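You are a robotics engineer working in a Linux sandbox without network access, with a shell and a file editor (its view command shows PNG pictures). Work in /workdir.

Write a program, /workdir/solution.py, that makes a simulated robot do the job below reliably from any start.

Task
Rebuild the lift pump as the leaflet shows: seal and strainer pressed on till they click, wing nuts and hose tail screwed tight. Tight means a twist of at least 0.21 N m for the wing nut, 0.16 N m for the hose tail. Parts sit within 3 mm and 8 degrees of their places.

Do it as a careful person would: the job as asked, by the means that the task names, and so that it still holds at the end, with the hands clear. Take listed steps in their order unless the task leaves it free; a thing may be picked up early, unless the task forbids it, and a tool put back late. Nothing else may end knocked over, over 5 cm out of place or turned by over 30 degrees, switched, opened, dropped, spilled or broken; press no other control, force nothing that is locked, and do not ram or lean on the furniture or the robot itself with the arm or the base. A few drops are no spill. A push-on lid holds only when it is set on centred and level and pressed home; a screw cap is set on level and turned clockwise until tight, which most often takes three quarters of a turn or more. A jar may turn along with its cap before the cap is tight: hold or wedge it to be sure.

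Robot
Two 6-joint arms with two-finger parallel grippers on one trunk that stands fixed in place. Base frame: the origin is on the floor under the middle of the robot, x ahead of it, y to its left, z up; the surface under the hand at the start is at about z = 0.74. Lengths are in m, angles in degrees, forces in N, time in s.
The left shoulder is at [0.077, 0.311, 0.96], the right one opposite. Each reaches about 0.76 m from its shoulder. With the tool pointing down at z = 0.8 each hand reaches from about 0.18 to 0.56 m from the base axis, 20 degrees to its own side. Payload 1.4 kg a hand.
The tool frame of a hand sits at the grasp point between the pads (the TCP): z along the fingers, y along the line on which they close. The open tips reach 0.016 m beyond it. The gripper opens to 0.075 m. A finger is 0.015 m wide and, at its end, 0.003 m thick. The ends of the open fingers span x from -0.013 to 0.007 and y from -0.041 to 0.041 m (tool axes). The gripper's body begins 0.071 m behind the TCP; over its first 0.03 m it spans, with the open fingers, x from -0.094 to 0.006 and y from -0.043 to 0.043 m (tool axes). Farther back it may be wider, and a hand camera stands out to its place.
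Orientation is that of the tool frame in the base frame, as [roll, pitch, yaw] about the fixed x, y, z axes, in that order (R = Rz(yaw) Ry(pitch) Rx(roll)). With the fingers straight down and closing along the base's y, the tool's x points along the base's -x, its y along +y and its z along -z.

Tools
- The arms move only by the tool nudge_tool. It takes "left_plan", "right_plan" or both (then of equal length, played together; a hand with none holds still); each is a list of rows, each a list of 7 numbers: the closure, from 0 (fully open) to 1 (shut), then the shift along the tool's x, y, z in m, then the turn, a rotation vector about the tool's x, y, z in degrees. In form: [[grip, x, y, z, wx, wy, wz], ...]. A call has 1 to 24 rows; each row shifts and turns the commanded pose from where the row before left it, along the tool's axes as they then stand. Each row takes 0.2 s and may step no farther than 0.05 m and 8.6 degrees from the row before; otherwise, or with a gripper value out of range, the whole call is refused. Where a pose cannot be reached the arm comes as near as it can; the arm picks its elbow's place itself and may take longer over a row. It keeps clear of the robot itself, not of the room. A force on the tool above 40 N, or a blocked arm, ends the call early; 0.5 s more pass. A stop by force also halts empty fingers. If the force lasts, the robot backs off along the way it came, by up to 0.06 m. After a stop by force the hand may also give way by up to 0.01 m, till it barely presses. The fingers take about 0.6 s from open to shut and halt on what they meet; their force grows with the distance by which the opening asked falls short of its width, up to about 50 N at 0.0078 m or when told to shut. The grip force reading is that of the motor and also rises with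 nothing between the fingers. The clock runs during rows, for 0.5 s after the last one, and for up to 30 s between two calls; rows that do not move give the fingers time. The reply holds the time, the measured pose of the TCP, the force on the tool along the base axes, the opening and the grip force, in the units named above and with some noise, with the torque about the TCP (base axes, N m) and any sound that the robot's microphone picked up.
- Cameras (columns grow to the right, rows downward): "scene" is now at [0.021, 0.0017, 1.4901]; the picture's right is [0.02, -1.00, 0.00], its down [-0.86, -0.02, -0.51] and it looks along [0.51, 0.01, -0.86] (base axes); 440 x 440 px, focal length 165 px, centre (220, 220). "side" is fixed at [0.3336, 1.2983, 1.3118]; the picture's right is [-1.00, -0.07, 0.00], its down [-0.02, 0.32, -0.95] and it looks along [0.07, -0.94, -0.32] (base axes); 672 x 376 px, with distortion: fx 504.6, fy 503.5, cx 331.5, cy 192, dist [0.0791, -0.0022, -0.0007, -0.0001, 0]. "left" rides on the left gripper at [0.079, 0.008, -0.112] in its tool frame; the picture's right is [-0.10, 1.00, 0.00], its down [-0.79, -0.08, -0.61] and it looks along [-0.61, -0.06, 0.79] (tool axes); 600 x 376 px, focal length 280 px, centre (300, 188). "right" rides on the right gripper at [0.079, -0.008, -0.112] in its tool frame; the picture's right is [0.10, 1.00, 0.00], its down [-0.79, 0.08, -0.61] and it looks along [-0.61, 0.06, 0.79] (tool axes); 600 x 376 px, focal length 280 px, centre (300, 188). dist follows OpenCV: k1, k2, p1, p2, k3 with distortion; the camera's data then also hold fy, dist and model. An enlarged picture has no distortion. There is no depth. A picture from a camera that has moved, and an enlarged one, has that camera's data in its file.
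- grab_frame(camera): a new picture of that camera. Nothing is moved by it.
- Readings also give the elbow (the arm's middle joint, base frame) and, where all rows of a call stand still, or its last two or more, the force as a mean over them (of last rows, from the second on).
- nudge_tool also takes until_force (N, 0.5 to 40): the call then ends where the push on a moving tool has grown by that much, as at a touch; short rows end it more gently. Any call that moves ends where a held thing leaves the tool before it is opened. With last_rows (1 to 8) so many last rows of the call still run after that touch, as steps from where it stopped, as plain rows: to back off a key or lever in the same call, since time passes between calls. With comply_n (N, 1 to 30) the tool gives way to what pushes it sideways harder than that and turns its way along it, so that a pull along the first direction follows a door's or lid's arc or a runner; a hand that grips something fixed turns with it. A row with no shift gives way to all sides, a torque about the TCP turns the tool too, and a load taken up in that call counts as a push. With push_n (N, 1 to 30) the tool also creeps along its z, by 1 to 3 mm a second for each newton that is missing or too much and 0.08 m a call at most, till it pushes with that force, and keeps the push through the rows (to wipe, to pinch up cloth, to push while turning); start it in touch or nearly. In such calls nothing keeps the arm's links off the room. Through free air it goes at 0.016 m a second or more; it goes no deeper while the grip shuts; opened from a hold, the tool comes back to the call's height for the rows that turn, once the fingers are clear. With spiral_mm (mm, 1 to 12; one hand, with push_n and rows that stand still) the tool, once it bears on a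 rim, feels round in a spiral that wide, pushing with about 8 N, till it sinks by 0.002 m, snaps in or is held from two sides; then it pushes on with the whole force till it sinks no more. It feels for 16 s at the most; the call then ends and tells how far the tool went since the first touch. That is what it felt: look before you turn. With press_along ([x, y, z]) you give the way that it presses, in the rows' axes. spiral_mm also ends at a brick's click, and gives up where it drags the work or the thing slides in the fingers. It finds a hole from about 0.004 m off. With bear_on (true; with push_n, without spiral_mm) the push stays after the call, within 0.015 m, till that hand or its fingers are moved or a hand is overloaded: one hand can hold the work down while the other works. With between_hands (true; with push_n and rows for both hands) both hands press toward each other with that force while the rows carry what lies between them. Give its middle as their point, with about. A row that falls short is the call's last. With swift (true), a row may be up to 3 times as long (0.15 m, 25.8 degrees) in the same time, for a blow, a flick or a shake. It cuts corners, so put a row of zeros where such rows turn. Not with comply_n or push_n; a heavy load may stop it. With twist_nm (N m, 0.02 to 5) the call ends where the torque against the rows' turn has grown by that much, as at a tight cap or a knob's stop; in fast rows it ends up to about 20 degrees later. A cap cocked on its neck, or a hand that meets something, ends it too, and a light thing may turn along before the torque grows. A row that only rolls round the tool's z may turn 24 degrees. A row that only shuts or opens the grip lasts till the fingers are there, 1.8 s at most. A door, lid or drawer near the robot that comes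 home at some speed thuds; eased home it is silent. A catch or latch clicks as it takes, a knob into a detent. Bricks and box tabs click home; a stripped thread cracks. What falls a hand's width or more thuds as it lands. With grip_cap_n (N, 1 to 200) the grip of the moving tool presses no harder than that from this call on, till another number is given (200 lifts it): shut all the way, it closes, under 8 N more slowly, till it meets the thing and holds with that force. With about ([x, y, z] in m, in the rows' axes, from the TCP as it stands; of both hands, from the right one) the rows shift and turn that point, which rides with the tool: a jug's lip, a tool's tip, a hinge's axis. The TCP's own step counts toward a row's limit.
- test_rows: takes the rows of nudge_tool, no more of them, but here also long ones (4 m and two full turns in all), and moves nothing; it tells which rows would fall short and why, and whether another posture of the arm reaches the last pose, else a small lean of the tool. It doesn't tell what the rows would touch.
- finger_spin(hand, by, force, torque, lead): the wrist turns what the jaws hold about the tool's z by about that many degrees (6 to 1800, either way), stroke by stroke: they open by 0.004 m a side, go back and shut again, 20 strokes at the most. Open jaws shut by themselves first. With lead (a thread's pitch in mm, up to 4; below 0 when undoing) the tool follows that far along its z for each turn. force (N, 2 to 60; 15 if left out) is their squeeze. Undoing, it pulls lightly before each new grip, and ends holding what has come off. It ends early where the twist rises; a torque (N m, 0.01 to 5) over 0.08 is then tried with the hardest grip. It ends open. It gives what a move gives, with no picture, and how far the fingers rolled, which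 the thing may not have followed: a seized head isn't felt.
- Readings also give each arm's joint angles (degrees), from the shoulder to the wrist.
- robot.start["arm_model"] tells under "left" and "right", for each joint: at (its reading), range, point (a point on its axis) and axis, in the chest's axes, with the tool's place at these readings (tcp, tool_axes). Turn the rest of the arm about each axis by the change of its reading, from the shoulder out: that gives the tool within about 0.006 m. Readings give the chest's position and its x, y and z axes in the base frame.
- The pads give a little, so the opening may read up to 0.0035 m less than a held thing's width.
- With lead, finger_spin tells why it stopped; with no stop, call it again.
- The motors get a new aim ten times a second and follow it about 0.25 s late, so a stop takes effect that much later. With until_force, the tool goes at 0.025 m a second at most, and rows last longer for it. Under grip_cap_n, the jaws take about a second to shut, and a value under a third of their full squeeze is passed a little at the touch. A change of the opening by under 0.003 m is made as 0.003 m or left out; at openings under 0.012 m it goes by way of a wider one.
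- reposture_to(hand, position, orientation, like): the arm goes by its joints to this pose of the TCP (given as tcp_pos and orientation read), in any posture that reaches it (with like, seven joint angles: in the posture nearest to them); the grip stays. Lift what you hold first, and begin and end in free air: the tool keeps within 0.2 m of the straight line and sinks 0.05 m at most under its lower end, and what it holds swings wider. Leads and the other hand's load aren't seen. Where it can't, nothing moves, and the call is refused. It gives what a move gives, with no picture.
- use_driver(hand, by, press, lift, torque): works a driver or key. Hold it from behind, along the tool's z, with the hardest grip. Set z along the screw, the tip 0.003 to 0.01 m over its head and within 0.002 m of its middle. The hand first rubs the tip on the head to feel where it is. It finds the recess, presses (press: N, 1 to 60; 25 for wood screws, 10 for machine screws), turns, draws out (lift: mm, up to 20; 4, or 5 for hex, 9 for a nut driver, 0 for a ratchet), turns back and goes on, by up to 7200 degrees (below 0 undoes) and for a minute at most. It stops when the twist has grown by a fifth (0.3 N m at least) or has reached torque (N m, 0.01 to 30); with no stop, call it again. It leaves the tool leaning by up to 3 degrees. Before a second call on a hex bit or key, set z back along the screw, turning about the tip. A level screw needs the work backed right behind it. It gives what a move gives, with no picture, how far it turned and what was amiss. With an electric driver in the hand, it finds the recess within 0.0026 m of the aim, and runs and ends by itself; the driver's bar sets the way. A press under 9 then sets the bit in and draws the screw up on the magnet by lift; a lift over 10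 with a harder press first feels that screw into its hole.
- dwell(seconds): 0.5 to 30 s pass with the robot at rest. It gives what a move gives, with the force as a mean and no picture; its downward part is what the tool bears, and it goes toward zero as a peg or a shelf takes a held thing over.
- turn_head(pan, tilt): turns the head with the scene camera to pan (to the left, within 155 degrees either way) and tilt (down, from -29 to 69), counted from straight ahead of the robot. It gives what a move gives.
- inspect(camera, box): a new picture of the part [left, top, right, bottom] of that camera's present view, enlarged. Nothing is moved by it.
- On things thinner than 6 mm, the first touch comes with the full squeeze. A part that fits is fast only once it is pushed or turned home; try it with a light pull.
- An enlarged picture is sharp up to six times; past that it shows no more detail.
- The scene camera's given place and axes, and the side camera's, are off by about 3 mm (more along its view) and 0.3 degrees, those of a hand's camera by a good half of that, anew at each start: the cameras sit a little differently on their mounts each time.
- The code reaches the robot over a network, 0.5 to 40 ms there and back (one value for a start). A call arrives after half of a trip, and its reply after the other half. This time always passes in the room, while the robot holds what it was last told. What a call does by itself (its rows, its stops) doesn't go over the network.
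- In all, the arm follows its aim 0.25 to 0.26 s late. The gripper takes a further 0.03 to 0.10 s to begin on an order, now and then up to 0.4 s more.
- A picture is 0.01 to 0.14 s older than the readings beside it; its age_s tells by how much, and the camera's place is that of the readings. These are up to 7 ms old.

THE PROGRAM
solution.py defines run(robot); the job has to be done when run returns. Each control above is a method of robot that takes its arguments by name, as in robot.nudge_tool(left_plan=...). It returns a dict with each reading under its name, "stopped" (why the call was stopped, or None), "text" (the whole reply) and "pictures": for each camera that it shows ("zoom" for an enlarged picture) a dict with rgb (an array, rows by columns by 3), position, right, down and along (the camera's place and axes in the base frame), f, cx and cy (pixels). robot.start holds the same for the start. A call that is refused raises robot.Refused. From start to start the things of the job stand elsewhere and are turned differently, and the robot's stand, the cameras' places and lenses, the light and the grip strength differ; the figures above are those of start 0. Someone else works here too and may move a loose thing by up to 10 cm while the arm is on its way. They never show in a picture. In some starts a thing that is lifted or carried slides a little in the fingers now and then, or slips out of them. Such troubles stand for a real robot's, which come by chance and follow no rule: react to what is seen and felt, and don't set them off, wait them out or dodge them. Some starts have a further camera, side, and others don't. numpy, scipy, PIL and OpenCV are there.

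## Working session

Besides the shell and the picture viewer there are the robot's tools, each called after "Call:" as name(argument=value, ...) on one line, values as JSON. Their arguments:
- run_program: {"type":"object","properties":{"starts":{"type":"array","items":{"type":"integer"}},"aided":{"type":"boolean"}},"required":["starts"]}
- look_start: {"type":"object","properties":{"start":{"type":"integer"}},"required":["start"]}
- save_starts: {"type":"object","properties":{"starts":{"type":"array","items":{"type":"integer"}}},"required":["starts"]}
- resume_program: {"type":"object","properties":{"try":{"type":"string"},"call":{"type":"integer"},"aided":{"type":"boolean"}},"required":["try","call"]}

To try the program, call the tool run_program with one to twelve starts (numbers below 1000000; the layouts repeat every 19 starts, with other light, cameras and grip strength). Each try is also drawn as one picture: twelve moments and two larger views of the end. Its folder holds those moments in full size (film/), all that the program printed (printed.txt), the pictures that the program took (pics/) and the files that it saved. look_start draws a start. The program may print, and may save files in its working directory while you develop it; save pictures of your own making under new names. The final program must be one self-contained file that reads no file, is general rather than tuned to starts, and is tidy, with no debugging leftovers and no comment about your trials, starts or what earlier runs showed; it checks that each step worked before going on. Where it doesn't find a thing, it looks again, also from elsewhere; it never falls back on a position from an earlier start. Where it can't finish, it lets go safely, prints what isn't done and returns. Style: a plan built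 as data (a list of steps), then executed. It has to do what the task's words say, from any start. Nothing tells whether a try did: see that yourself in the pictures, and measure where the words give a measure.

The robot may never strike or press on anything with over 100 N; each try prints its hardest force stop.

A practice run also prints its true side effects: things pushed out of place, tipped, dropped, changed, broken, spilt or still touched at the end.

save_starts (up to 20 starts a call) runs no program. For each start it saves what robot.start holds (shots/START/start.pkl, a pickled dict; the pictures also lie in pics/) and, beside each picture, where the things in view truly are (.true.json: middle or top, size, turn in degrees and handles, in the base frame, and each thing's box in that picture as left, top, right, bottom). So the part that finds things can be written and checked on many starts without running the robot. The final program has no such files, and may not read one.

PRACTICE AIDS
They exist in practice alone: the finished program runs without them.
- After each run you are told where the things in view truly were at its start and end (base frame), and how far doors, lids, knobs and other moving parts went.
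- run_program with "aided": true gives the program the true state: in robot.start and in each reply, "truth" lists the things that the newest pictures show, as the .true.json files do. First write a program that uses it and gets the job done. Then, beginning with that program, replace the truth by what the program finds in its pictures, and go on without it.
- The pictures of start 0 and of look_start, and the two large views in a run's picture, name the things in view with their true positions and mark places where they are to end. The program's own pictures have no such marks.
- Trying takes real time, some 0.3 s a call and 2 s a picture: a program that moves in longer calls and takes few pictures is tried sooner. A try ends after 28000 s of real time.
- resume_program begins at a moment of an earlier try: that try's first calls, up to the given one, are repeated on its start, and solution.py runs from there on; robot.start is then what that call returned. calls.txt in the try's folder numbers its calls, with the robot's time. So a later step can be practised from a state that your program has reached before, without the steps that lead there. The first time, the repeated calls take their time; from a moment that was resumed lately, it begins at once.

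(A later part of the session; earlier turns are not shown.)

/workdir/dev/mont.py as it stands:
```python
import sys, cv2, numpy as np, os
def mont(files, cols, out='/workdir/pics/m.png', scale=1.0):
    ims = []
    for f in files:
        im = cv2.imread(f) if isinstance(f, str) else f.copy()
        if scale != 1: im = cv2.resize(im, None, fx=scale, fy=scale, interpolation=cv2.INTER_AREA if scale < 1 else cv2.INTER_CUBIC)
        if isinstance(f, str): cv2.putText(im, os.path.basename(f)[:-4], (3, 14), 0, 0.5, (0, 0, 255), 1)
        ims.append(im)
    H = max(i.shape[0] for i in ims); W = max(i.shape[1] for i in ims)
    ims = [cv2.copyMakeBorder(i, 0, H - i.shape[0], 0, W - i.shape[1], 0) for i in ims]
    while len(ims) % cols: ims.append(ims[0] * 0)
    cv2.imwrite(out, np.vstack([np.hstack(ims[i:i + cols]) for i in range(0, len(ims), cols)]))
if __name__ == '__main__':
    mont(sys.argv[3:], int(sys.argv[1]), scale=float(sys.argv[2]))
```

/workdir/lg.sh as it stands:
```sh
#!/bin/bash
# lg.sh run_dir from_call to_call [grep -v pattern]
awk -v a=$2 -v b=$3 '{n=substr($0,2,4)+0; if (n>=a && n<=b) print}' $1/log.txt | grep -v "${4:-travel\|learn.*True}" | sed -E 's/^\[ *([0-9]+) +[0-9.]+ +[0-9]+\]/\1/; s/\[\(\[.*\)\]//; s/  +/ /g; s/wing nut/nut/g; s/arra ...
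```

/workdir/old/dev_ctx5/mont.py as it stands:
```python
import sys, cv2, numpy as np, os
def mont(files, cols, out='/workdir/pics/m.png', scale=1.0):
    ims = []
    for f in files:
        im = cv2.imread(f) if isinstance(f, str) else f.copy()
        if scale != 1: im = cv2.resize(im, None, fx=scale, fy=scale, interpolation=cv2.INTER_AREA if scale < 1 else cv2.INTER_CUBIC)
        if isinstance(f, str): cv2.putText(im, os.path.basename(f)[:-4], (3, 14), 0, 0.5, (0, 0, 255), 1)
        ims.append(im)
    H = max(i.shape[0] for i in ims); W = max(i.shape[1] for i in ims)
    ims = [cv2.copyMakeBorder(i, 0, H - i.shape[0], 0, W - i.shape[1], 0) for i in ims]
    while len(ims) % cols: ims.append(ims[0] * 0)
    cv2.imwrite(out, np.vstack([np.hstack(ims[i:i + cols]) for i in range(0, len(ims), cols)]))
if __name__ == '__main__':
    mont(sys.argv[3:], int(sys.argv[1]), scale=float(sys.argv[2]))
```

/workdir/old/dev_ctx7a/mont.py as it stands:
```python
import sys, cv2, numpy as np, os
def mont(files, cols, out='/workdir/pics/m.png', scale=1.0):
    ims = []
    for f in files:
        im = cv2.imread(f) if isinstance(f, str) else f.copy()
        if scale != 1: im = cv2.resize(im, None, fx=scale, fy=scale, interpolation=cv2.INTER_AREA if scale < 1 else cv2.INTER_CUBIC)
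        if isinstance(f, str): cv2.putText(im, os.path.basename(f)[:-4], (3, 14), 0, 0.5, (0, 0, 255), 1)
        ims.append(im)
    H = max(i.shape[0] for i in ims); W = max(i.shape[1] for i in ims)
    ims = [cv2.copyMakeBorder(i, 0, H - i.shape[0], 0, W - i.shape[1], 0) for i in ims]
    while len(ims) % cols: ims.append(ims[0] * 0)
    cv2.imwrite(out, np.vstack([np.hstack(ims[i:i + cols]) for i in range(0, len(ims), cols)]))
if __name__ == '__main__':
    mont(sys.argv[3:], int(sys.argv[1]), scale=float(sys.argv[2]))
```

```bash
cd /workdir && ls runs | tail -20; cat runs/029_start54/printed.txt; W=200 ./lg.sh runs/029_start54 0 10000 'learn|on seat|lag|settle|feel_in' | cut -c1-220 | tail -120
```

```text
021_start18
021_start8
022_start19
022_start20
022_start21
022_start22
025_start21
026_start21
027_start21
027_start23
027_start24
027_start25
028_start1
028_start11
028_start17
028_start6
029_start38
029_start52
029_start53
029_start54
Trouble: the wing nut is not where it was
Trouble: the wing nut is not where it was
Trouble: the wing nut is not where it was
Trouble: the wing nut is not where it was
Trouble: no wing nut is to be found
Trouble: no wing nut is to be found
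Trouble: the wing nut cannot be got at
Not done: wing nut, strainer, poppet, hose tail
806 travel left p [519.4 224.8 836. ] yaw -9 tilt 10 side 0
809 travel left p [499. 53.3 837.2] yaw -29 tilt 20 side 0
811 learn left True 0.88 n102 [-0.18 0.06 0.12 -0.03 0.01 0.03] q3 73 
812 sight False nut mid [521.4 41.8 747.1] tilt 90 yaw 32 moved [0. 0. 0. 0. 0. 0.] ['0.08/0.48/0.40', '0.13/0.49/0.42'] o146
812 travel right p [ 637.5 -251.8 819.8] yaw 5 tilt 40 side 0
815 travel left p [489.5 88.2 833.2] yaw -26 tilt 20 side 0
818 travel right p [475.2 -96.7 837.7] yaw 26 tilt 20 side 0
821 learn right True 0.92 n126 [-0.08 -0. 0.07 -0. 0. 0.01] q3 83 
822 sight False nut mid [497.6 -86. 747. ] tilt 113 yaw 125 moved [0. 0. 0. 0. 0. 0.] ['0.11/0.47/0.40', '0.12/0.52/0.48'] o147
822 travel left p [496.7 49.2 836.7] yaw -30 tilt 20 side 0
825 learn left True 0.90 n98 [-0. 0.16 -0.02 0.01 -0.01 0.03] q3 73 
826 sight False nut mid [519.4 38.7 745.9] tilt 119 yaw 98 moved [0. 0. 0. 0. 0. 0.] ['0.07/0.50/0.36', '0.10/0.48/0.41'] o148
826 travel right p [479.1 -76.6 833.2] yaw 28 tilt 20 side 0
829 travel left p [547.6 290.2 837.6] yaw -1 tilt 20 side 0
832 learn left False 0.00 n0 [0. 0. 0. 0. 0. 0.] q3 79 o149
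833 sight False nut mid [572.8 290.7 747.4] tilt 90 yaw 66 moved [0. 0. 0. 0. 0. 0.] ['0.14/0.27/0.62', '0.11/0.22/0.58'] o150
833 travel right p [479.2 -90.4 837.2] yaw 27 tilt 20 side 0
836 learn right True 0.92 n124 [-0.12 -0. 0.04 0. 0.01 0. ] q3 81 
837 sight False nut mid [501.8 -80. 747. ] tilt 90 yaw 99 moved [0. 0. 0. 0. 0. 0.] ['0.13/0.52/0.48', '0.12/0.50/0.50'] o151
837 travel left p [584.3 301.7 827.7] yaw 0 tilt 30 side 0
840 travel left p [593.1 273.3 827.7] yaw -3 tilt 30 side 0
842 !! locate Trouble no nut is to be found
842 RECOVER
845 STEP 6 nut again 3
845 travel left p [300.1 47.3 938.1] yaw -46 tilt 10 side 0
847 learn left True 0.71 n500 [-0.33 0.35 0.03 0.04 0.03 -0.01] q3 95 
848 on seat nut False 0.16 [ 0.73 0.93 -8.18 1.57 3.11 162.38] 8] yaw -46 tilt 10 side -0 [] o152
848 LOCATE nut
858 SURVEY board [344.96 20.13 754. ] -0.1 o153
858 strainer mid [487.7 0.2 751.6] tilt 177 yaw 8
858 hose tail mid [423.7 411.6 757.8] tilt 0 yaw -3
858 poppet mid [304.6 365.9 759. ] tilt 0 yaw -9
858 runners-up [('strainer', ([205., -97., 764.]))]
858 travel right p [ 212.3 -401. 827.8] yaw -34 tilt -20 side 0
860 travel left p [212. 406. 828.] yaw 35 tilt -20 side 0
863 travel right p [ 214.1 -186.1 827.8] yaw 36 tilt -20 side 0
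866 travel right p [192. 32.1 837.3] yaw -3 tilt -10 side 0
869 learn right True 0.60 n340 [ 0.06 0.28 0.2 0.07 -0.03 -0.05] q3 96 
870 sight False nut mid [169.6 33.1 747.1] tilt 89 yaw 99 moved [0. 0. 0. 0. 0. 0.] ['0.67/0.64/0.74', '0.00/0.00/-1.00'] o154
870 travel left p [218.4 -58. 827.7] yaw -172 tilt 30 side 0
874 travel right p [190.6 32.9 837.3] yaw -3 tilt -10 side 0
879 learn right True 0.64 n351 [-0.05 -0.07 0.05 -0.01 -0.01 -0.04] q3 96 
880 sight False nut mid [168.3 33.8 747.1] tilt 89 yaw 100 moved [0. 0. 0. 0. 0. 0.] ['0.50/0.46/0.50', '0.00/0.00/-1.00'] o155
880 travel right p [203.6 74.3 833.2] yaw -3 tilt -10 side 0
882 travel left p [217.4 206.7 828. ] yaw -10 tilt -20 side 0
885 travel right p [191.1 31.4 837.3] yaw -3 tilt -10 side 0
889 learn right True 0.61 n337 [-0.42 -0.14 0.01 -0.03 0. -0. ] q3 97 
890 sight False nut mid [168.8 32.4 747. ] tilt 90 yaw 101 moved [0. 0. 0. 0. 0. 0.] ['0.47/0.55/0.57', '0.00/0.00/-1.00'] o156
890 travel left p [412.1 64.9 848.8] yaw -137 tilt 20 side 0
893 travel right p [ 479.7 -107.8 837.1] yaw 25 tilt 20 side 0
896 learn right True 0.93 n95 [-0.04 -0. 0.08 -0.01 0. 0.02] q3 84 
897 sight False nut mid [502.5 -97.9 746.3] tilt 116 yaw 109 moved [0. 0. 0. 0. 0. 0.] ['0.63/0.45/0.60', '0.13/0.00/0.09'] o157
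897 travel left p [343.2 88.4 840.2] yaw -93 tilt 40 side 0
900 travel right p [193.2 34.2 837.4] yaw -3 tilt -10 side 0
904 learn right True 0.52 n333 [-0.63 0.46 0.11 0.03 -0.01 0.11] q3 96 
905 sight False nut mid [170.9 35. 747.2] tilt 89 yaw 90 moved [0. 0. 0. 0. 0. 0.] ['0.44/0.40/0.40', '0.00/0.00/-1.00'] o158
905 travel right p [440.7 -54.4 842.9] yaw 109 tilt 10 side 0
907 travel right p [189.9 32. 837.1] yaw -3 tilt -10 side 0
910 learn right True 0.62 n332 [-0.03 -0.07 -0.22 -0.03 0. -0.02] q3 98 
911 sight False nut mid [167.6 32.8 746.8] tilt 91 yaw 96 moved [0. 0. 0. 0. 0. 0.] ['0.53/0.41/0.42', '0.00/0.00/-1.00'] o159
911 travel right p [ 444.3 -217.3 836. ] yaw 111 tilt -0 side 0
913 travel right p [ 312.8 -268.6 836. ] yaw 7 tilt -0 side 0
915 travel right p [345.8 -16.2 856.8] yaw 96 tilt 10 side 0
917 travel right p [190.4 33.8 837. ] yaw -3 tilt -10 side 0
920 learn right True 0.58 n324 [ 0.28 -0.05 -0.13 -0.03 -0.01 -0.06] q3 98 
921 sight False nut mid [168.1 34.8 746.7] tilt 91 yaw 104 moved [0. 0. 0. 0. 0. 0.] ['0.46/0.28/0.33', '0.00/0.00/-1.00'] o160
921 travel left p [457.6 308.8 836.1] yaw 1 tilt -0 side 0
924 travel right p [ 649.4 -215.6 819.8] yaw 8 tilt 40 side 0
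927 travel right p [ 312.7 -382. 836. ] yaw -18 tilt -0 side 0
929 travel left p [312.6 386.1 838.2] yaw 19 tilt -0 side 0
932 travel right p [ 620.8 -339.8 819.8] yaw -4 tilt 40 side 0
935 travel left p [311.7 211.2 850.6] yaw -19 tilt -0 side 0
938 travel right p [ 521.7 -209.1 833.2] yaw 11 tilt 20 side 0
941 travel left p [432.1 211.9 849.5] yaw -13 tilt -0 side 0
944 travel right p [ 531.1 -136. 836.7] yaw 19 tilt 20 side 0
947 learn right True 0.93 n19 [ 0.08 0. 0.03 0. -0. -0.01] q3 69 
948 sight False nut mid [ 552.7 -128. 745.9] tilt 117 yaw -123 moved [0. 0. 0. 0. 0. 0.] ['0.34/0.33/0.84', '0.01/0.00/-0.15'] o161
948 travel right p [ 415.3 -364.5 836. ] yaw -35 tilt -0 side 0
950 travel left p [522. 348.9 836. ] yaw 6 tilt 10 side 0
953 travel right p [ 535.3 -332.2 833.2] yaw -4 tilt 20 side 0
956 travel left p [515. 220. 836.] yaw -10 tilt 10 side 0
959 travel right p [ 659.7 -179.1 823.5] yaw 11 tilt 40 side 0
962 learn right False 0.00 n0 [0. 0. 0. 0. 0. 0.] q3 53 o162
963 sight False nut mid [ 710.1 -169.7 746.2] tilt 116 yaw -64 moved [0. 0. 0. 0. 0. 0.] ['0.70/0.23/0.90', '0.01/0.00/-0.18'] o163
963 travel left p [485.9 93.9 833.2] yaw -26 tilt 20 side 0
966 travel right p [ 690. -175.2 813.7] yaw 11 tilt 50 side 0
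969 learn right False 0.00 n0 [0. 0. 0. 0. 0. 0.] q3 59 o164
970 sight False nut mid [ 752.7 -164.1 747.2] tilt 88 yaw -35 moved [0. 0. 0. 0. 0. 0.] ['0.36/0.41/0.60', '0.01/0.00/-0.14'] o165
970 travel right p [ 501.5 -106.2 833.2] yaw 24 tilt 20 side 0
972 travel right p [468.2 -63.5 837.2] yaw 30 tilt 20 side 0
974 learn right True 0.74 n183 [ 0.29 -0.45 -0.44 -0.06 -0.01 -0.02] q3 81 
975 sight False nut mid [490.2 -51.9 747. ] tilt 90 yaw 91 moved [0. 0. 0. 0. 0. 0.] ['0.11/0.07/-0.05', '0.12/0.46/0.23'] o166
975 travel right p [ 587.9 -140.7 827.8] yaw 17 tilt 30 side 0
977 travel left p [586.1 327.3 833.2] yaw 3 tilt 20 side 0
980 travel left p [569.7 332.3 836.9] yaw 4 tilt 20 side 0
982 learn left False 0.00 n0 [0. 0. 0. 0. 0. 0.] q3 70 o167
983 sight False nut mid [592.6 335.9 746.1] tilt 118 yaw -122 moved [0. 0. 0. 0. 0. 0.] ['0.11/0.34/0.18', '0.12/0.72/0.35'] o168
983 travel left p [523.1 216.7 837.1] yaw -10 tilt 20 side 0
985 learn left True 0.62 n19 [ 0.07 -0. 0.02 -0.01 -0. 0.03] q3 86 
986 sight False nut mid [548.1 213.7 746.3] tilt 117 yaw 80 moved [0. 0. 0. 0. 0. 0.] ['0.15/0.33/0.18', '0.10/0.64/0.32'] o169
986 !! locate Trouble no nut is to be found
986 RECOVER
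989 STEP 6 nut again 4
989 travel left p [300.1 47.3 938.1] yaw -46 tilt 10 side 0
991 learn left True 0.70 n499 [-0.03 0.46 -0.08 0.06 0.01 -0. ] q3 95 
992 on seat nut False 0.16 [ 0.73 0.91 -8.83 2.55 2.89 162.32] 6] yaw -46 tilt 10 side -0 [] o170
992 LOCATE nut
1002 SURVEY board [344.96 20.13 754. ] -0.1 o171
1002 strainer mid [487.8 87.8 751.6] tilt 177 yaw -3
1002 hose tail mid [423.7 411.6 757.8] tilt 0 yaw 3
1002 poppet mid [304.5 365.9 759. ] tilt 0 yaw -9
1002 nut mid [482.4 -21.8 749.3] tilt 80 yaw 155
1002 runners-up [('strainer', ([205., -91., 764.]))]
1002 travel right p [469. -42.8 839.3] yaw 58 tilt 20 side 0
1004 learn right True 0.62 n233 [-0.2 -0.27 -0.53 -0.07 -0.01 0.01] q3 73 
1005 sight True nut mid [475.6 -16.3 749.1] tilt 4 yaw 72 moved [ -2.11 14.21 -7.98 31.59 -83.68 -74.75] ['0.16/0.51/0.12', '0.34/0.38/0.34'] o172
1005 choose None
1005 !! carry_out Trouble the nut cannot be got at
1005 RECOVER
1008 END
```

```bash
cd /workdir && grep -n "STEP" runs/029_start54/log.txt; W=230 ./lg.sh runs/029_start54 560 780 'learn.*True|lag|settle|feel_in' | grep -v "learn.*True" | head -120; ls runs/029_start54 runs/029_start54/film
```

```text
30:[  41   63.7  115]  STEP 0 seal again 0
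63:[  84  112.6  173]  STEP 1 impeller again 0
95:[ 129  158.1  248]  STEP 2 gasket again 0
118:[ 156  183.9  288]  STEP 3 cover again 0
141:[ 184  214.8  334]  STEP 4 wing nut again 0
231:[ 309  426.1  891]  STEP 5 wing nut again 0
258:[ 344  485.8  972]  STEP 5 wing nut again 1
320:[ 423  615.3 1155]  STEP 5 wing nut again 2
419:[ 558  836.8 1686]  STEP 6 wing nut again 0
456:[ 622  957.1 1802]  STEP 6 wing nut again 1
490:[ 680 1061.0 1904]  STEP 6 wing nut again 2
587:[ 845 1377.8 2234]  STEP 6 wing nut again 3
666:[ 989 1648.6 2539]  STEP 6 wing nut again 4
568 SURVEY board [344.96 20.13 754. ] -0.1 o108
568 strainer mid [511.5 -29.9 751.1] tilt 180 yaw -2
568 hose tail mid [454.1 324.9 771.7] tilt 0 yaw 0
568 poppet mid [304.6 365.9 759. ] tilt 0 yaw -10
568 runners-up [('strainer', ([205., -91., 764.]))]
568 travel right p [ 212.3 -401. 827.8] yaw -34 tilt -20 side 0
571 travel left p [212. 406. 828.] yaw 35 tilt -20 side 0
574 travel right p [ 214.1 -186.1 827.8] yaw 36 tilt -20 side 0
577 travel right p [191.5 31.4 837.4] yaw -3 tilt -10 side 0
581 sight False nut mid [169.2 32.3 747.1] tilt 89 yaw 98 moved [0. 0. 0. 0. 0. 0.] ['0.76/0.61/0.71', '0.00/0.00/-1.00'] o109
581 travel left p [218.4 -58. 827.7] yaw -172 tilt 30 side 0
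585 travel right p [190.9 32.7 837.3] yaw -3 tilt -10 side 0
591 sight False nut mid [168.5 33.6 747.1] tilt 89 yaw 99 moved [0. 0. 0. 0. 0. 0.] ['0.50/0.53/0.56', '0.00/0.00/-1.00'] o110
591 travel right p [203.6 74.3 833.2] yaw -3 tilt -10 side 0
593 travel left p [217.4 206.7 828. ] yaw -10 tilt -20 side 0
596 travel right p [191.1 31.3 837.4] yaw -3 tilt -10 side 0
601 sight False nut mid [168.7 32.3 747.1] tilt 89 yaw 100 moved [0. 0. 0. 0. 0. 0.] ['0.50/0.46/0.50', '0.00/0.00/-1.00'] o111
601 travel left p [412.1 64.9 848.8] yaw -137 tilt 20 side 0
604 travel left p [343.2 88.4 840.2] yaw -93 tilt 40 side 0
606 travel right p [ 587. -251. 830.7] yaw 5 tilt 30 side 0
609 learn right False 0.00 n0 [0. 0. 0. 0. 0. 0.] q3 74 o112
610 sight False nut mid [ 626.4 -247.2 745.3] tilt 116 yaw 126 moved [0. 0. 0. 0. 0. 0.] ['0.68/0.33/0.69', '0.01/0.00/-0.13'] o113
610 travel right p [440.7 -54.4 842.9] yaw 109 tilt 10 side 0
612 travel right p [502.8 -78.4 838.1] yaw 27 tilt 20 side 0
615 sight True nut mid [ 510.6 -114.2 745.7] tilt 121 yaw -97 moved [ 2.64 -47.91 3.55 -50.99 37.47 163.58] ['0.14/0.22/0.08', '0.35/0.27/0.31'] o114
615 choose ('right', 'p [ 503.9 -113.3 756.8] yaw -7 tilt 31 side -0', 'w 29/45', ([ 3, 0, 13]), 'detour', '', 'c34 0.1s')
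616 travel right p [ 503.9 -113.3 801.8] yaw -7 tilt 31 side -0
618 sight False nut mid [ 510.6 -114.2 745.7] tilt 121 yaw -97 moved [0. 0. 0. 0. 0. 0.] ['0.07/0.03/-0.12'] o115
619 sight False nut mid [ 510.6 -114.2 745.7] tilt 121 yaw -97 moved [0. 0. 0. 0. 0. 0.] ['0.07/0.03/-0.12', '0.07/0.05/-0.07'] o116
619 !! carry_out Trouble the nut is not where it was
619 RECOVER
622 STEP 6 nut again 1
622 travel left p [300.1 47.3 938.1] yaw -46 tilt 10 side 0
625 on seat nut False 0.20 [ -0.26 0.03 -7.44 -1.07 0.47 171.44] 5] yaw -46 tilt 10 side -0 [] o117
625 LOCATE nut
625 travel right p [ 489.6 -122.9 836.5] yaw 22 tilt 20 side 0
629 sight False nut mid [ 510.6 -114.2 745.7] tilt 121 yaw -97 moved [0. 0. 0. 0. 0. 0.] ['0.27/0.26/0.23', '0.26/0.25/0.21'] o118
639 SURVEY board [344.96 20.13 754. ] -0.1 o119
639 strainer mid [505.5 -25.9 751.1] tilt 180 yaw 3
639 hose tail mid [454.1 324.8 771.7] tilt 1 yaw 5
639 poppet mid [304.6 365.9 759. ] tilt 0 yaw 10
639 runners-up [('strainer', ([205., -92., 764.]))]
639 travel right p [ 212.3 -401. 827.8] yaw -34 tilt -20 side 0
641 travel left p [212. 406. 828.] yaw 35 tilt -20 side 0
644 travel right p [ 214.1 -186.1 827.8] yaw 36 tilt -20 side 0
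647 travel right p [191.5 32. 837.3] yaw -3 tilt -10 side 0
651 sight False nut mid [169.1 32.9 747.1] tilt 90 yaw 98 moved [0. 0. 0. 0. 0. 0.] ['0.67/0.60/0.66', '0.00/0.00/-1.00'] o120
651 travel left p [218.4 -58. 827.7] yaw -172 tilt 30 side 0
655 travel right p [190.7 33. 836.9] yaw -3 tilt -10 side 0
661 sight False nut mid [168.3 34.1 746.6] tilt 92 yaw 109 moved [0. 0. 0. 0. 0. 0.] ['0.53/0.50/0.52', '0.00/0.00/-1.00'] o121
661 travel right p [203.6 74.3 833.2] yaw -3 tilt -10 side 0
663 travel left p [217.4 206.7 828. ] yaw -10 tilt -20 side 0
666 travel right p [221.5 -6.7 813.5] yaw 147 tilt 50 side 0
671 sight True nut mid [167.9 33.6 746.7] tilt 90 yaw 98 moved [-0.93 4.52 -0.35 -0.34 -1.12 -0.64] ['0.44/0.19/0.32', '0.46/0.20/0.34'] o122
671 choose ('right', 'p [172.1 34.3 755.9] yaw 8 tilt -20 side -1', 'w 29/45', ([-2, 0, 9]), 'detour', '', 'c23 0.1s')
672 travel right p [172.1 34.3 800.9] yaw 8 tilt -20 side -1
675 sight False nut mid [167.9 33.6 746.7] tilt 90 yaw 98 moved [0. 0. 0. 0. 0. 0.] ['0.00/0.00/-1.00'] o123
676 sight False nut mid [167.9 33.6 746.7] tilt 90 yaw 98 moved [0. 0. 0. 0. 0. 0.] ['0.00/0.00/-1.00', '0.00/0.00/-1.00'] o124
676 !! carry_out Trouble the nut is not where it was
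676 RECOVER
680 STEP 6 nut again 2
680 travel left p [300.1 47.3 938.1] yaw -46 tilt 10 side 0
683 on seat nut False 0.20 [ 0.57 0.72 -8.37 5.69 3.71 161.52] . ] yaw -46 tilt 10 side 0 [] o125
683 LOCATE nut
683 travel right p [190.2 32.7 837. ] yaw -3 tilt -10 side 0
688 sight False nut mid [167.9 33.6 746.7] tilt 90 yaw 98 moved [0. 0. 0. 0. 0. 0.] ['0.00/0.00/-1.00', '0.00/0.00/-1.00'] o126
698 SURVEY board [344.96 20.13 754. ] -0.1 o127
698 strainer mid [505.6 -25.9 751.1] tilt 180 yaw 5
698 hose tail mid [462.5 331.2 758.1] tilt 1 yaw -11
698 poppet mid [304.6 365.9 759. ] tilt 0 yaw -9
698 runners-up [('strainer', ([205., -91., 764.])), ('hose tail', ([275., 267., 767.]))]
698 travel right p [ 212.3 -401. 827.8] yaw -34 tilt -20 side 0
700 travel left p [212. 406. 828.] yaw 35 tilt -20 side 0
703 travel right p [ 214.1 -186.1 827.8] yaw 36 tilt -20 side 0
706 travel right p [191.6 32.4 837.3] yaw -3 tilt -10 side 0
710 sight False nut mid [169.3 33.3 747. ] tilt 90 yaw 98 moved [0. 0. 0. 0. 0. 0.] ['0.70/0.64/0.75', '0.00/0.00/-1.00'] o128
710 travel left p [218.4 -58. 827.7] yaw -172 tilt 30 side 0
714 travel right p [190.7 32.8 837.3] yaw -3 tilt -10 side 0
720 sight False nut mid [168.3 33.7 747.1] tilt 89 yaw 99 moved [0. 0. 0. 0. 0. 0.] ['0.47/0.41/0.44', '0.00/0.00/-1.00'] o129
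720 travel right p [203.6 74.3 833.2] yaw -3 tilt -10 side 0
722 travel left p [217.4 206.7 828. ] yaw -10 tilt -20 side 0
725 travel right p [190.4 27.9 837.3] yaw -3 tilt -10 side 0
730 sight False nut mid [168.1 28.9 747.1] tilt 90 yaw 99 moved [0. 0. 0. 0. 0. 0.] ['0.45/0.50/0.49', '0.00/0.00/-1.00'] o130
730 travel left p [412.1 64.9 848.8] yaw -137 tilt 20 side 0
733 travel left p [343.2 88.4 840.2] yaw -93 tilt 40 side 0
735 travel right p [ 556. -289.9 838.4] yaw 1 tilt 20 side 0
738 learn right False 0.00 n0 [0. 0. 0. 0. 0. 0.] q3 69 o131
739 sight False nut mid [ 580.6 -289.3 747.7] tilt 116 yaw 119 moved [0. 0. 0. 0. 0. 0.] ['0.10/0.46/0.69', '0.01/0.00/-0.16'] o132
739 travel right p [440.7 -54.4 842.9] yaw 109 tilt 10 side 0
741 travel left p [495.1 38.9 837.1] yaw -31 tilt 20 side 0
745 sight False nut mid [517.7 27.5 746.8] tilt 91 yaw 78 moved [0. 0. 0. 0. 0. 0.] ['0.10/0.44/0.33', '0.10/0.52/0.44'] o133
745 travel right p [ 444.3 -217.3 836. ] yaw 111 tilt -0 side 0
748 travel right p [ 312.8 -268.6 836. ] yaw 7 tilt -0 side 0
750 travel right p [345.8 -16.2 856.8] yaw 96 tilt 10 side 0
752 travel left p [499.5 62.8 836.8] yaw -28 tilt 20 side 0
756 sight False nut mid [520.3 52.8 746. ] tilt 119 yaw -97 moved [0. 0. 0. 0. 0. 0.] ['0.13/0.38/0.31', '0.09/0.50/0.44'] o134
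756 travel left p [555. 273.7 837.1] yaw -3 tilt 20 side 0
758 learn left False 0.00 n0 [0. 0. 0. 0. 0. 0.] q3 77 o135
759 sight False nut mid [578.2 273.3 746.4] tilt 117 yaw -52 moved [0. 0. 0. 0. 0. 0.] ['0.19/0.21/0.57', '0.14/0.25/0.63'] o136
759 travel left p [457.6 308.8 836.1] yaw 1 tilt -0 side 0
761 travel left p [506.8 117.5 837. ] yaw -22 tilt 20 side 0
764 sight False nut mid [528.5 110.3 746.8] tilt 91 yaw -115 moved [0. 0. 0. 0. 0. 0.] ['0.08/0.49/0.26', '0.19/0.48/0.31'] o137
764 travel right p [ 312.7 -382. 836. ] yaw -18 tilt -0 side 0
767 travel left p [312.6 386.1 838.2] yaw 19 tilt -0 side 0
770 travel right p [ 620.8 -339.8 819.8] yaw -4 tilt 40 side 0
773 travel left p [432.1 211.9 849.5] yaw -13 tilt -0 side 0
776 travel left p [556.1 314. 837.1] yaw 2 tilt 20 side 0
778 learn left False 0.00 n0 [0. 0. 0. 0. 0. 0.] q3 75 o138
779 sight False nut mid [580.2 314.9 746.8] tilt 91 yaw 5 moved [0. 0. 0. 0. 0. 0.] ['0.19/0.26/0.55', '0.10/0.23/0.61'] o139
779 travel right p [477.8 -84.1 837. ] yaw 27 tilt 20 side 0
runs/029_start54:
calls.txt
ck_0_0.pkl
ck_1_0.pkl
ck_2_0.pkl
ck_3_0.pkl
ck_4_0.pkl
ck_5_0.pkl
ck_5_1.pkl
ck_5_2.pkl
ck_6_0.pkl
ck_6_1.pkl
ck_6_2.pkl
ck_6_3.pkl
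ck_6_4.pkl
film
film.png
log.txt
o001_survey.jpg
o001_survey.pkl
o002_learn.jpg
o002_learn.pkl
o003_learn.jpg
o003_learn.pkl
o004_sightseal.jpg
o004_sightseal.pkl
o005_sightseal.jpg
o005_sightseal.pkl
o006_sightseal.jpg
o006_sightseal.pkl
o007_heldseal.jpg
o007_heldseal.pkl
o008_heldseal.jpg
o008_heldseal.pkl
o009_heldseal.jpg
o009_heldseal.pkl
o010_seat.jpg
o010_seat.pkl
o011_seat.jpg
o011_seat.pkl
o012_sightimpeller.jpg
o012_sightimpeller.pkl
o013_sightimpeller.jpg
o013_sightimpeller.pkl
o014_sightimpeller.jpg
o014_sightimpeller.pkl
o015_heldimpeller.jpg
o015_heldimpeller.pkl
o016_heldimpeller.jpg
o016_heldimpeller.pkl
o017_heldimpeller.jpg
o017_heldimpeller.pkl
o018_seat.jpg
o018_seat.pkl
o019_seat.jpg
o019_seat.pkl
o020_sightgasket.jpg
o020_sightgasket.pkl
o021_sightgasket.jpg
o021_sightgasket.pkl
o022_sightgasket.jpg
o022_sightgasket.pkl
o023_heldgasket.jpg
o023_heldgasket.pkl
o024_heldgasket.jpg
o024_heldgasket.pkl
o025_heldgasket.jpg
o025_heldgasket.pkl
o026_seat.jpg
o026_seat.pkl
o027_sightcover.jpg
o027_sightcover.pkl
o028_sightcover.jpg
o028_sightcover.pkl
o029_sightcover.jpg
o029_sightcover.pkl
o030_heldcover.jpg
o030_heldcover.pkl
o031_heldcover.jpg
o031_heldcover.pkl
o032_heldcover.jpg
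o032_heldcover.pkl
o033_seat.jpg
o033_seat.pkl
o034_sightwingnut.jpg
o034_sightwingnut.pkl
o035_sightwingnut.jpg
o035_sightwingnut.pkl
o036_sightwingnut.jpg
o036_sightwingnut.pkl
o037_heldwingnut.jpg
o037_heldwingnut.pkl
o038_sightwingnut.jpg
o038_sightwingnut.pkl
o039_sightwingnut.jpg
o039_sightwingnut.pkl
o040_sightwingnut.jpg
o040_sightwingnut.pkl
o041_heldwingnut.jpg
o041_heldwingnut.pkl
o042_heldwingnut.jpg
o042_heldwingnut.pkl
o043_heldwingnut.jpg
o043_heldwingnut.pkl
o044_seat.jpg
o044_seat.pkl
o045_seat.jpg
o045_seat.pkl
o046_seat.jpg
o046_seat.pkl
o047_seat.jpg
o047_seat.pkl
o048_seat.jpg
o048_seat.pkl
o049_seat.jpg
o049_seat.pkl
o050_seat.jpg
o050_seat.pkl
o051_seat.jpg
o051_seat.pkl
o052_seat.jpg
o052_seat.pkl
o053_seat.jpg
o053_seat.pkl
o054_seat.jpg
o054_seat.pkl
o055_seat.jpg
o055_seat.pkl
o056_seat.jpg
o056_seat.pkl
o057_sightwingnut.jpg
o057_sightwingnut.pkl
o058_sightwingnut.jpg
o058_sightwingnut.pkl
o059_sightwingnut.jpg
o059_sightwingnut.pkl
o060_heldwingnut.jpg
o060_heldwingnut.pkl
o061_sightwingnut.jpg
o061_sightwingnut.pkl
o062_sightwingnut.jpg
o062_sightwingnut.pkl
o063_sightwingnut.jpg
o063_sightwingnut.pkl
o064_seat.jpg
o064_seat.pkl
o065_sightwingnut.jpg
o065_sightwingnut.pkl
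o066_sightwingnut.jpg
o066_sightwingnut.pkl
o067_sightwingnut.jpg
o067_sightwingnut.pkl
o068_heldwingnut.jpg
o068_heldwingnut.pkl
o069_sightwingnut.jpg
o069_sightwingnut.pkl
o070_sightwingnut.jpg
o070_sightwingnut.pkl
o071_sightwingnut.jpg
o071_sightwingnut.pkl
o072_heldwingnut.jpg
o072_heldwingnut.pkl
o073_sightwingnut.jpg
o073_sightwingnut.pkl
o074_sightwingnut.jpg
o074_sightwingnut.pkl
o075_sightwingnut.jpg
o075_sightwingnut.pkl
o076_heldwingnut.jpg
o076_heldwingnut.pkl
o077_sightwingnut.jpg
o077_sightwingnut.pkl
o078_sightwingnut.jpg
o078_sightwingnut.pkl
o079_sightwingnut.jpg
o079_sightwingnut.pkl
o080_seat.jpg
o080_seat.pkl
o081_sightwingnut.jpg
o081_sightwingnut.pkl
o082_sightwingnut.jpg
o082_sightwingnut.pkl
o083_sightwingnut.jpg
o083_sightwingnut.pkl
o084_heldwingnut.jpg
o084_heldwingnut.pkl
o085_sightwingnut.jpg
o085_sightwingnut.pkl
o086_sightwingnut.jpg
o086_sightwingnut.pkl
o087_sightwingnut.jpg
o087_sightwingnut.pkl
o088_heldwingnut.jpg
o088_heldwingnut.pkl
o089_sightwingnut.jpg
o089_sightwingnut.pkl
o090_sightwingnut.jpg
o090_sightwingnut.pkl
o091_sightwingnut.jpg
o091_sightwingnut.pkl
o092_heldwingnut.jpg
o092_heldwingnut.pkl
o093_heldwingnut.jpg
o093_heldwingnut.pkl
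o094_heldwingnut.jpg
o094_heldwingnut.pkl
o095_seat.jpg
o095_seat.pkl
o096_seat.jpg
o096_seat.pkl
o097_seat.jpg
o097_seat.pkl
o098_seat.jpg
o098_seat.pkl
o099_seat.jpg
o099_seat.pkl
o100_seat.jpg
o100_seat.pkl
o101_seat.jpg
o101_seat.pkl
o102_seat.jpg
o102_seat.pkl
o103_seat.jpg
o103_seat.pkl
o104_seat.jpg
o104_seat.pkl
o105_seat.jpg
o105_seat.pkl
o106_seat.jpg
o106_seat.pkl
o107_seat.jpg
o107_seat.pkl
o108_survey.jpg
o108_survey.pkl
o109_sightwingnut.jpg
o109_sightwingnut.pkl
o110_sightwingnut.jpg
o110_sightwingnut.pkl
o111_sightwingnut.jpg
o111_sightwingnut.pkl
o112_learn.jpg
o112_learn.pkl
o113_sightwingnut.jpg
o113_sightwingnut.pkl
o114_sightwingnut.jpg
o114_sightwingnut.pkl
o115_sightwingnut.jpg
o115_sightwingnut.pkl
o116_sightwingnut.jpg
o116_sightwingnut.pkl
o117_seat.jpg
o117_seat.pkl
o118_sightwingnut.jpg
o118_sightwingnut.pkl
o119_survey.jpg
o119_survey.pkl
o120_sightwingnut.jpg
o120_sightwingnut.pkl
o121_sightwingnut.jpg
o121_sightwingnut.pkl
o122_sightwingnut.jpg
o122_sightwingnut.pkl
o123_sightwingnut.jpg
o123_sightwingnut.pkl
o124_sightwingnut.jpg
o124_sightwingnut.pkl
o125_seat.jpg
o125_seat.pkl
o126_sightwingnut.jpg
o126_sightwingnut.pkl
o127_survey.jpg
o127_survey.pkl
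o128_sightwingnut.jpg
o128_sightwingnut.pkl
o129_sightwingnut.jpg
o129_sightwingnut.pkl
o130_sightwingnut.jpg
o130_sightwingnut.pkl
o131_learn.jpg
o131_learn.pkl
o132_sightwingnut.jpg
o132_sightwingnut.pkl
o133_sightwingnut.jpg
o133_sightwingnut.pkl
o134_sightwingnut.jpg
o134_sightwingnut.pkl
o135_learn.jpg
o135_learn.pkl
o136_sightwingnut.jpg
o136_sightwingnut.pkl
o137_sightwingnut.jpg
o137_sightwingnut.pkl
o138_learn.jpg
o138_learn.pkl
o139_sightwingnut.jpg
o139_sightwingnut.pkl
o140_sightwingnut.jpg
o140_sightwingnut.pkl
o141_learn.jpg
o141_learn.pkl
o142_sightwingnut.jpg
o142_sightwingnut.pkl
o143_learn.jpg
o143_learn.pkl
o144_sightwingnut.jpg
o144_sightwingnut.pkl
o145_sightwingnut.jpg
o145_sightwingnut.pkl
o146_sightwingnut.jpg
o146_sightwingnut.pkl
o147_sightwingnut.jpg
o147_sightwingnut.pkl
o148_sightwingnut.jpg
o148_sightwingnut.pkl
o149_learn.jpg
o149_learn.pkl
o150_sightwingnut.jpg
o150_sightwingnut.pkl
o151_sightwingnut.jpg
o151_sightwingnut.pkl
o152_seat.jpg
o152_seat.pkl
o153_survey.jpg
o153_survey.pkl
o154_sightwingnut.jpg
o154_sightwingnut.pkl
o155_sightwingnut.jpg
o155_sightwingnut.pkl
o156_sightwingnut.jpg
o156_sightwingnut.pkl
o157_sightwingnut.jpg
o157_sightwingnut.pkl
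o158_sightwingnut.jpg
o158_sightwingnut.pkl
o159_sightwingnut.jpg
o159_sightwingnut.pkl
o160_sightwingnut.jpg
o160_sightwingnut.pkl
o161_sightwingnut.jpg
o161_sightwingnut.pkl
o162_learn.jpg
o162_learn.pkl
o163_sightwingnut.jpg
o163_sightwingnut.pkl
o164_learn.jpg
o164_learn.pkl
o165_sightwingnut.jpg
o165_sightwingnut.pkl
o166_sightwingnut.jpg
o166_sightwingnut.pkl
o167_learn.jpg
o167_learn.pkl
o168_sightwingnut.jpg
o168_sightwingnut.pkl
o169_sightwingnut.jpg
o169_sightwingnut.pkl
o170_seat.jpg
o170_seat.pkl
o171_survey.jpg
o171_survey.pkl
o172_sightwingnut.jpg
o172_sightwingnut.pkl
pics
printed.txt
solution.py

runs/029_start54/film:
00_0s.png
01_70s.png
02_120s.png
03_190s.png
04_297s.png
05_463s.png
06_643s.png
07_842s.png
08_971s.png
09_1194s.png
10_1461s.png
11_1686s.png
```

```bash
cd /workdir && d=runs/029_start54; python3 dev/mont.py 3 0.7 $d/o109_*.jpg $d/o122_*.jpg $d/o123_*.jpg $d/o114_*.jpg $d/o172_*.jpg $d/o113_*.jpg; W=230 ./lg.sh $d 309 480 'learn.*True|lag|settle|feel_in' | grep -v "learn.*True\|travel" | head -70
```

```text
309 on seat nut True 0.40 [ 0. 0.72 -0.99 -1.16 1.02 14.94] ] yaw -168 tilt 17 side -0 o056
309 STEP 5 nut again 0
309 LOCATE nut
314 sight True nut mid [232.8 -59.7 760.5] tilt 92 yaw -76 moved [ -1.11 3.08 -0. -18.12 -4.07 2.05] ['0.64/0.76/0.87', '0.64/0.76/0.87'] o057
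314 choose ('left', 'p [230.9 -60.7 771.5] yaw -36 tilt 10 side -0', 'w 27/43', ([ 1, 0, 11]), 'detour', 'rough', 'c32 1.1s')
317 sight True nut mid [233.1 -60.3 760.7] tilt 90 yaw -77 moved [ 0.39 -0.9 -0.18 0.59 2.52 -1.49] ['0.34/0.66/0.60'] o058
317 choose ('left', 'p [231.2 -61.4 771.7] yaw -36 tilt 10 side -0', 'w 27/43', ([ 1, 0, 11]), 'detour', 'rough', 'c32 1.1s')
317 TAKE nut mid [233.1 -60.3 760.7] tilt 90 yaw -77
320 sight False nut mid [233.1 -60.3 760.7] tilt 90 yaw -77 moved [0. 0. 0. 0. 0. 0.] ['0.00/0.00/-1.00'] o059
322 grip left 0.0 -> 26.0
324 held True nut 0.43 [-0.23 0.01 -0.93 -0.86 1.86 -1.79] open 26.0 world nut mid [231.9 -60.2 799.2] tilt 89 yaw -75 o060
324 SET DOWN
332 set down nut mid [425. 75. 761.] tilt 90 yaw -52
332 LOCATE nut
336 sight True nut mid [423.1 77. 760.9] tilt 90 yaw -52 moved [-1.92 2.05 -0.06 -0.56 -0.98 0.12] ['0.43/0.70/0.71', '0.38/0.72/0.67'] o061
336 choose ('right', 'p [420.9 75.3 771.5] yaw 36 tilt 20 side -0', 'w 28/44', ([ 1, 0, 11]), 'detour', 'rough', 'c31 1.8s')
340 sight False nut mid [423.1 77. 760.9] tilt 90 yaw -52 moved [0. 0. 0. 0. 0. 0.] ['0.00/0.00/-1.00'] o062
341 sight False nut mid [423.1 77. 760.9] tilt 90 yaw -52 moved [0. 0. 0. 0. 0. 0.] ['0.00/0.00/-1.00', '0.00/0.00/-1.00'] o063
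341 !! carry_out Trouble the nut is not where it was
341 RECOVER
344 STEP 5 nut again 1
347 on seat nut False 0.14 [ 0.41 0.71 -7.25 -1.72 1.81 -1.37] 5] yaw -38 tilt 10 side -0 [] o064
347 LOCATE nut
350 sight True nut mid [422.5 76.7 760.5] tilt 91 yaw -53 moved [-0.48 -0.43 -0.28 -3.03 -2.49 -0.84] ['0.45/0.69/0.68', '0.44/0.70/0.68'] o065
350 choose ('left', 'p [421.2 75. 771.6] yaw -12 tilt 10 side -0', 'w 27/43', ([ 1, 0, 11]), 'detour', 'rough', 'c32 1.7s')
353 sight True nut mid [422.9 76.9 760.3] tilt 90 yaw -53 moved [ 0.39 0.19 -0.31 2.08 2.24 0.37] ['0.38/0.70/0.66'] o066
353 choose ('left', 'p [421.6 75.1 771.3] yaw -12 tilt 10 side -0', 'w 27/43', ([ 1, 0, 11]), 'detour', 'rough', 'c32 1.6s')
353 TAKE nut mid [422.9 76.9 760.3] tilt 90 yaw -53
356 sight True nut mid [423.9 76.9 759.3] tilt 91 yaw -53 moved [ 0.98 0.01 -0.94 0.85 0.03 -0.14] ['0.51/0.44/0.60'] o067
358 grip left 0.0 -> 26.0
360 held True nut 0.42 [-0.1 -0.09 -0.39 -2.55 3.22 -0.81] open 26.0 world nut mid [425.4 75.2 798.2] tilt 90 yaw -51 o068
360 SET DOWN
367 set down nut mid [350. -75. 761.] tilt 90 yaw -113
367 LOCATE nut
371 sight True nut mid [348.4 -73.2 760.9] tilt 90 yaw -113 moved [-1.58 1.76 -0.09 -0.56 0.15 0.02] ['0.41/0.71/0.71', '0.44/0.71/0.73'] o069
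371 choose ('left', 'p [346.6 -73.7 771.9] yaw -48 tilt 10 side -0', 'w 28/44', ([ 1, 0, 11]), 'detour', 'rough', 'c32 2.0s')
374 sight True nut mid [349.5 -73.4 760.5] tilt 90 yaw -112 moved [ 1.07 -0.07 -0.4 0.27 0.2 0.33] ['0.42/0.67/0.70'] o070
374 choose ('left', 'p [347.6 -73.8 771.5] yaw -48 tilt 10 side -0', 'w 28/44', ([ 1, 0, 11]), 'detour', 'rough', 'c32 1.9s')
374 TAKE nut mid [349.5 -73.4 760.5] tilt 90 yaw -112
377 sight True nut mid [348.7 -74. 760.4] tilt 89 yaw -112 moved [-0.82 -0.71 -0.19 3.15 -0.93 -0.19] ['0.49/0.47/0.59'] o071
379 grip left 0.0 -> 27.6
381 held True nut 0.38 [-1.2 -0.59 0.54 -5.06 2.87 1.07] open 27.6 world nut mid [348.9 -75.6 797.3] tilt 89 yaw -113 o072
381 SET DOWN
388 set down nut mid [375. -75. 761.] tilt 90 yaw -108
388 LOCATE nut
392 sight True nut mid [374.6 -73.1 760.9] tilt 90 yaw -109 moved [-0.51 1.58 -0.1 -2.48 1.03 -1.72] ['0.52/0.63/0.71', '0.52/0.64/0.71'] o073
392 choose ('left', 'p [372.6 -72.8 771.9] yaw -72 tilt 10 side 0', 'w 27/43', ([ 1, 0, 11]), 'detour', 'rough', 'c32 1.9s')
396 sight True nut mid [374.7 -73.9 761.3] tilt 89 yaw -109 moved [ 0.1 -0.68 0.29 3.97 -0.89 0.18] ['0.42/0.58/0.65'] o074
396 choose ('left', 'p [372.6 -73.5 772.3] yaw -72 tilt 10 side 0', 'w 27/43', ([ 1, 0, 11]), 'detour', 'rough', 'c33 1.7s')
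396 TAKE nut mid [374.7 -73.9 761.3] tilt 89 yaw -109
399 sight True nut mid [374. -73.5 761. ] tilt 89 yaw -108 moved [-0.67 0.53 -0.29 0.48 0.07 0.87] ['0.41/0.14/0.29'] o075
400 grip left 0.0 -> 25.7
402 held True nut 0.39 [-1.53 -0.11 -0.51 1.87 -1.9 -0.38] open 25.7 world nut mid [374.4 -75. 800.2] tilt 89 yaw -109 o076
402 SET DOWN
410 set down nut mid [400. 125. 761.] tilt 90 yaw -50
410 LOCATE nut
415 sight True nut mid [401.4 123.7 760.5] tilt 93 yaw -50 moved [ 1.26 -1.14 -0.01 4.76 0.14 1.09] ['0.49/0.78/0.74', '0.50/0.78/0.76'] o077
415 choose ('right', 'p [399.2 121.4 771.5] yaw 24 tilt 30 side 0', 'w 29/45', ([ 3, 0, 11]), 'detour', 'rough', 'c32 1.5s')
419 sight False nut mid [401.4 123.7 760.5] tilt 93 yaw -50 moved [0. 0. 0. 0. 0. 0.] ['0.00/0.17/-0.05'] o078
420 sight False nut mid [401.4 123.7 760.5] tilt 93 yaw -50 moved [0. 0. 0. 0. 0. 0.] ['0.00/0.17/-0.05', '0.00/0.00/-1.00'] o079
420 !! carry_out Trouble the nut is not where it was
420 RECOVER
423 STEP 5 nut again 2
426 on seat nut False 0.16 [ 0.31 0.6 -6.07 -0.08 3.77 122.83] 8] yaw -38 tilt 10 side -0 [] o080
426 LOCATE nut
430 sight True nut mid [402.1 122.9 760.4] tilt 93 yaw -50 moved [ 0.74 -0.85 -0.11 -2.95 -2.06 -0.45] ['0.43/0.81/0.67', '0.48/0.79/0.76'] o081
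430 choose ('left', 'p [399.3 124. 771.1] yaw -36 tilt 10 side 0', 'w 23/39', ([-1, 0, 11]), 'detour', 'rough', 'c33 1.4s')
433 sight True nut mid [402. 124.4 760.9] tilt 93 yaw -50 moved [-0.11 1.58 0.47 1.23 0.79 0.71] ['0.30/0.77/0.60'] o082
433 choose ('left', 'p [399.3 125.6 771.5] yaw -36 tilt 10 side 0', 'w 23/39', ([-1, 0, 11]), 'detour', 'rough', 'c33 1.1s')
433 TAKE nut mid [402. 124.4 760.9] tilt 93 yaw -50
```

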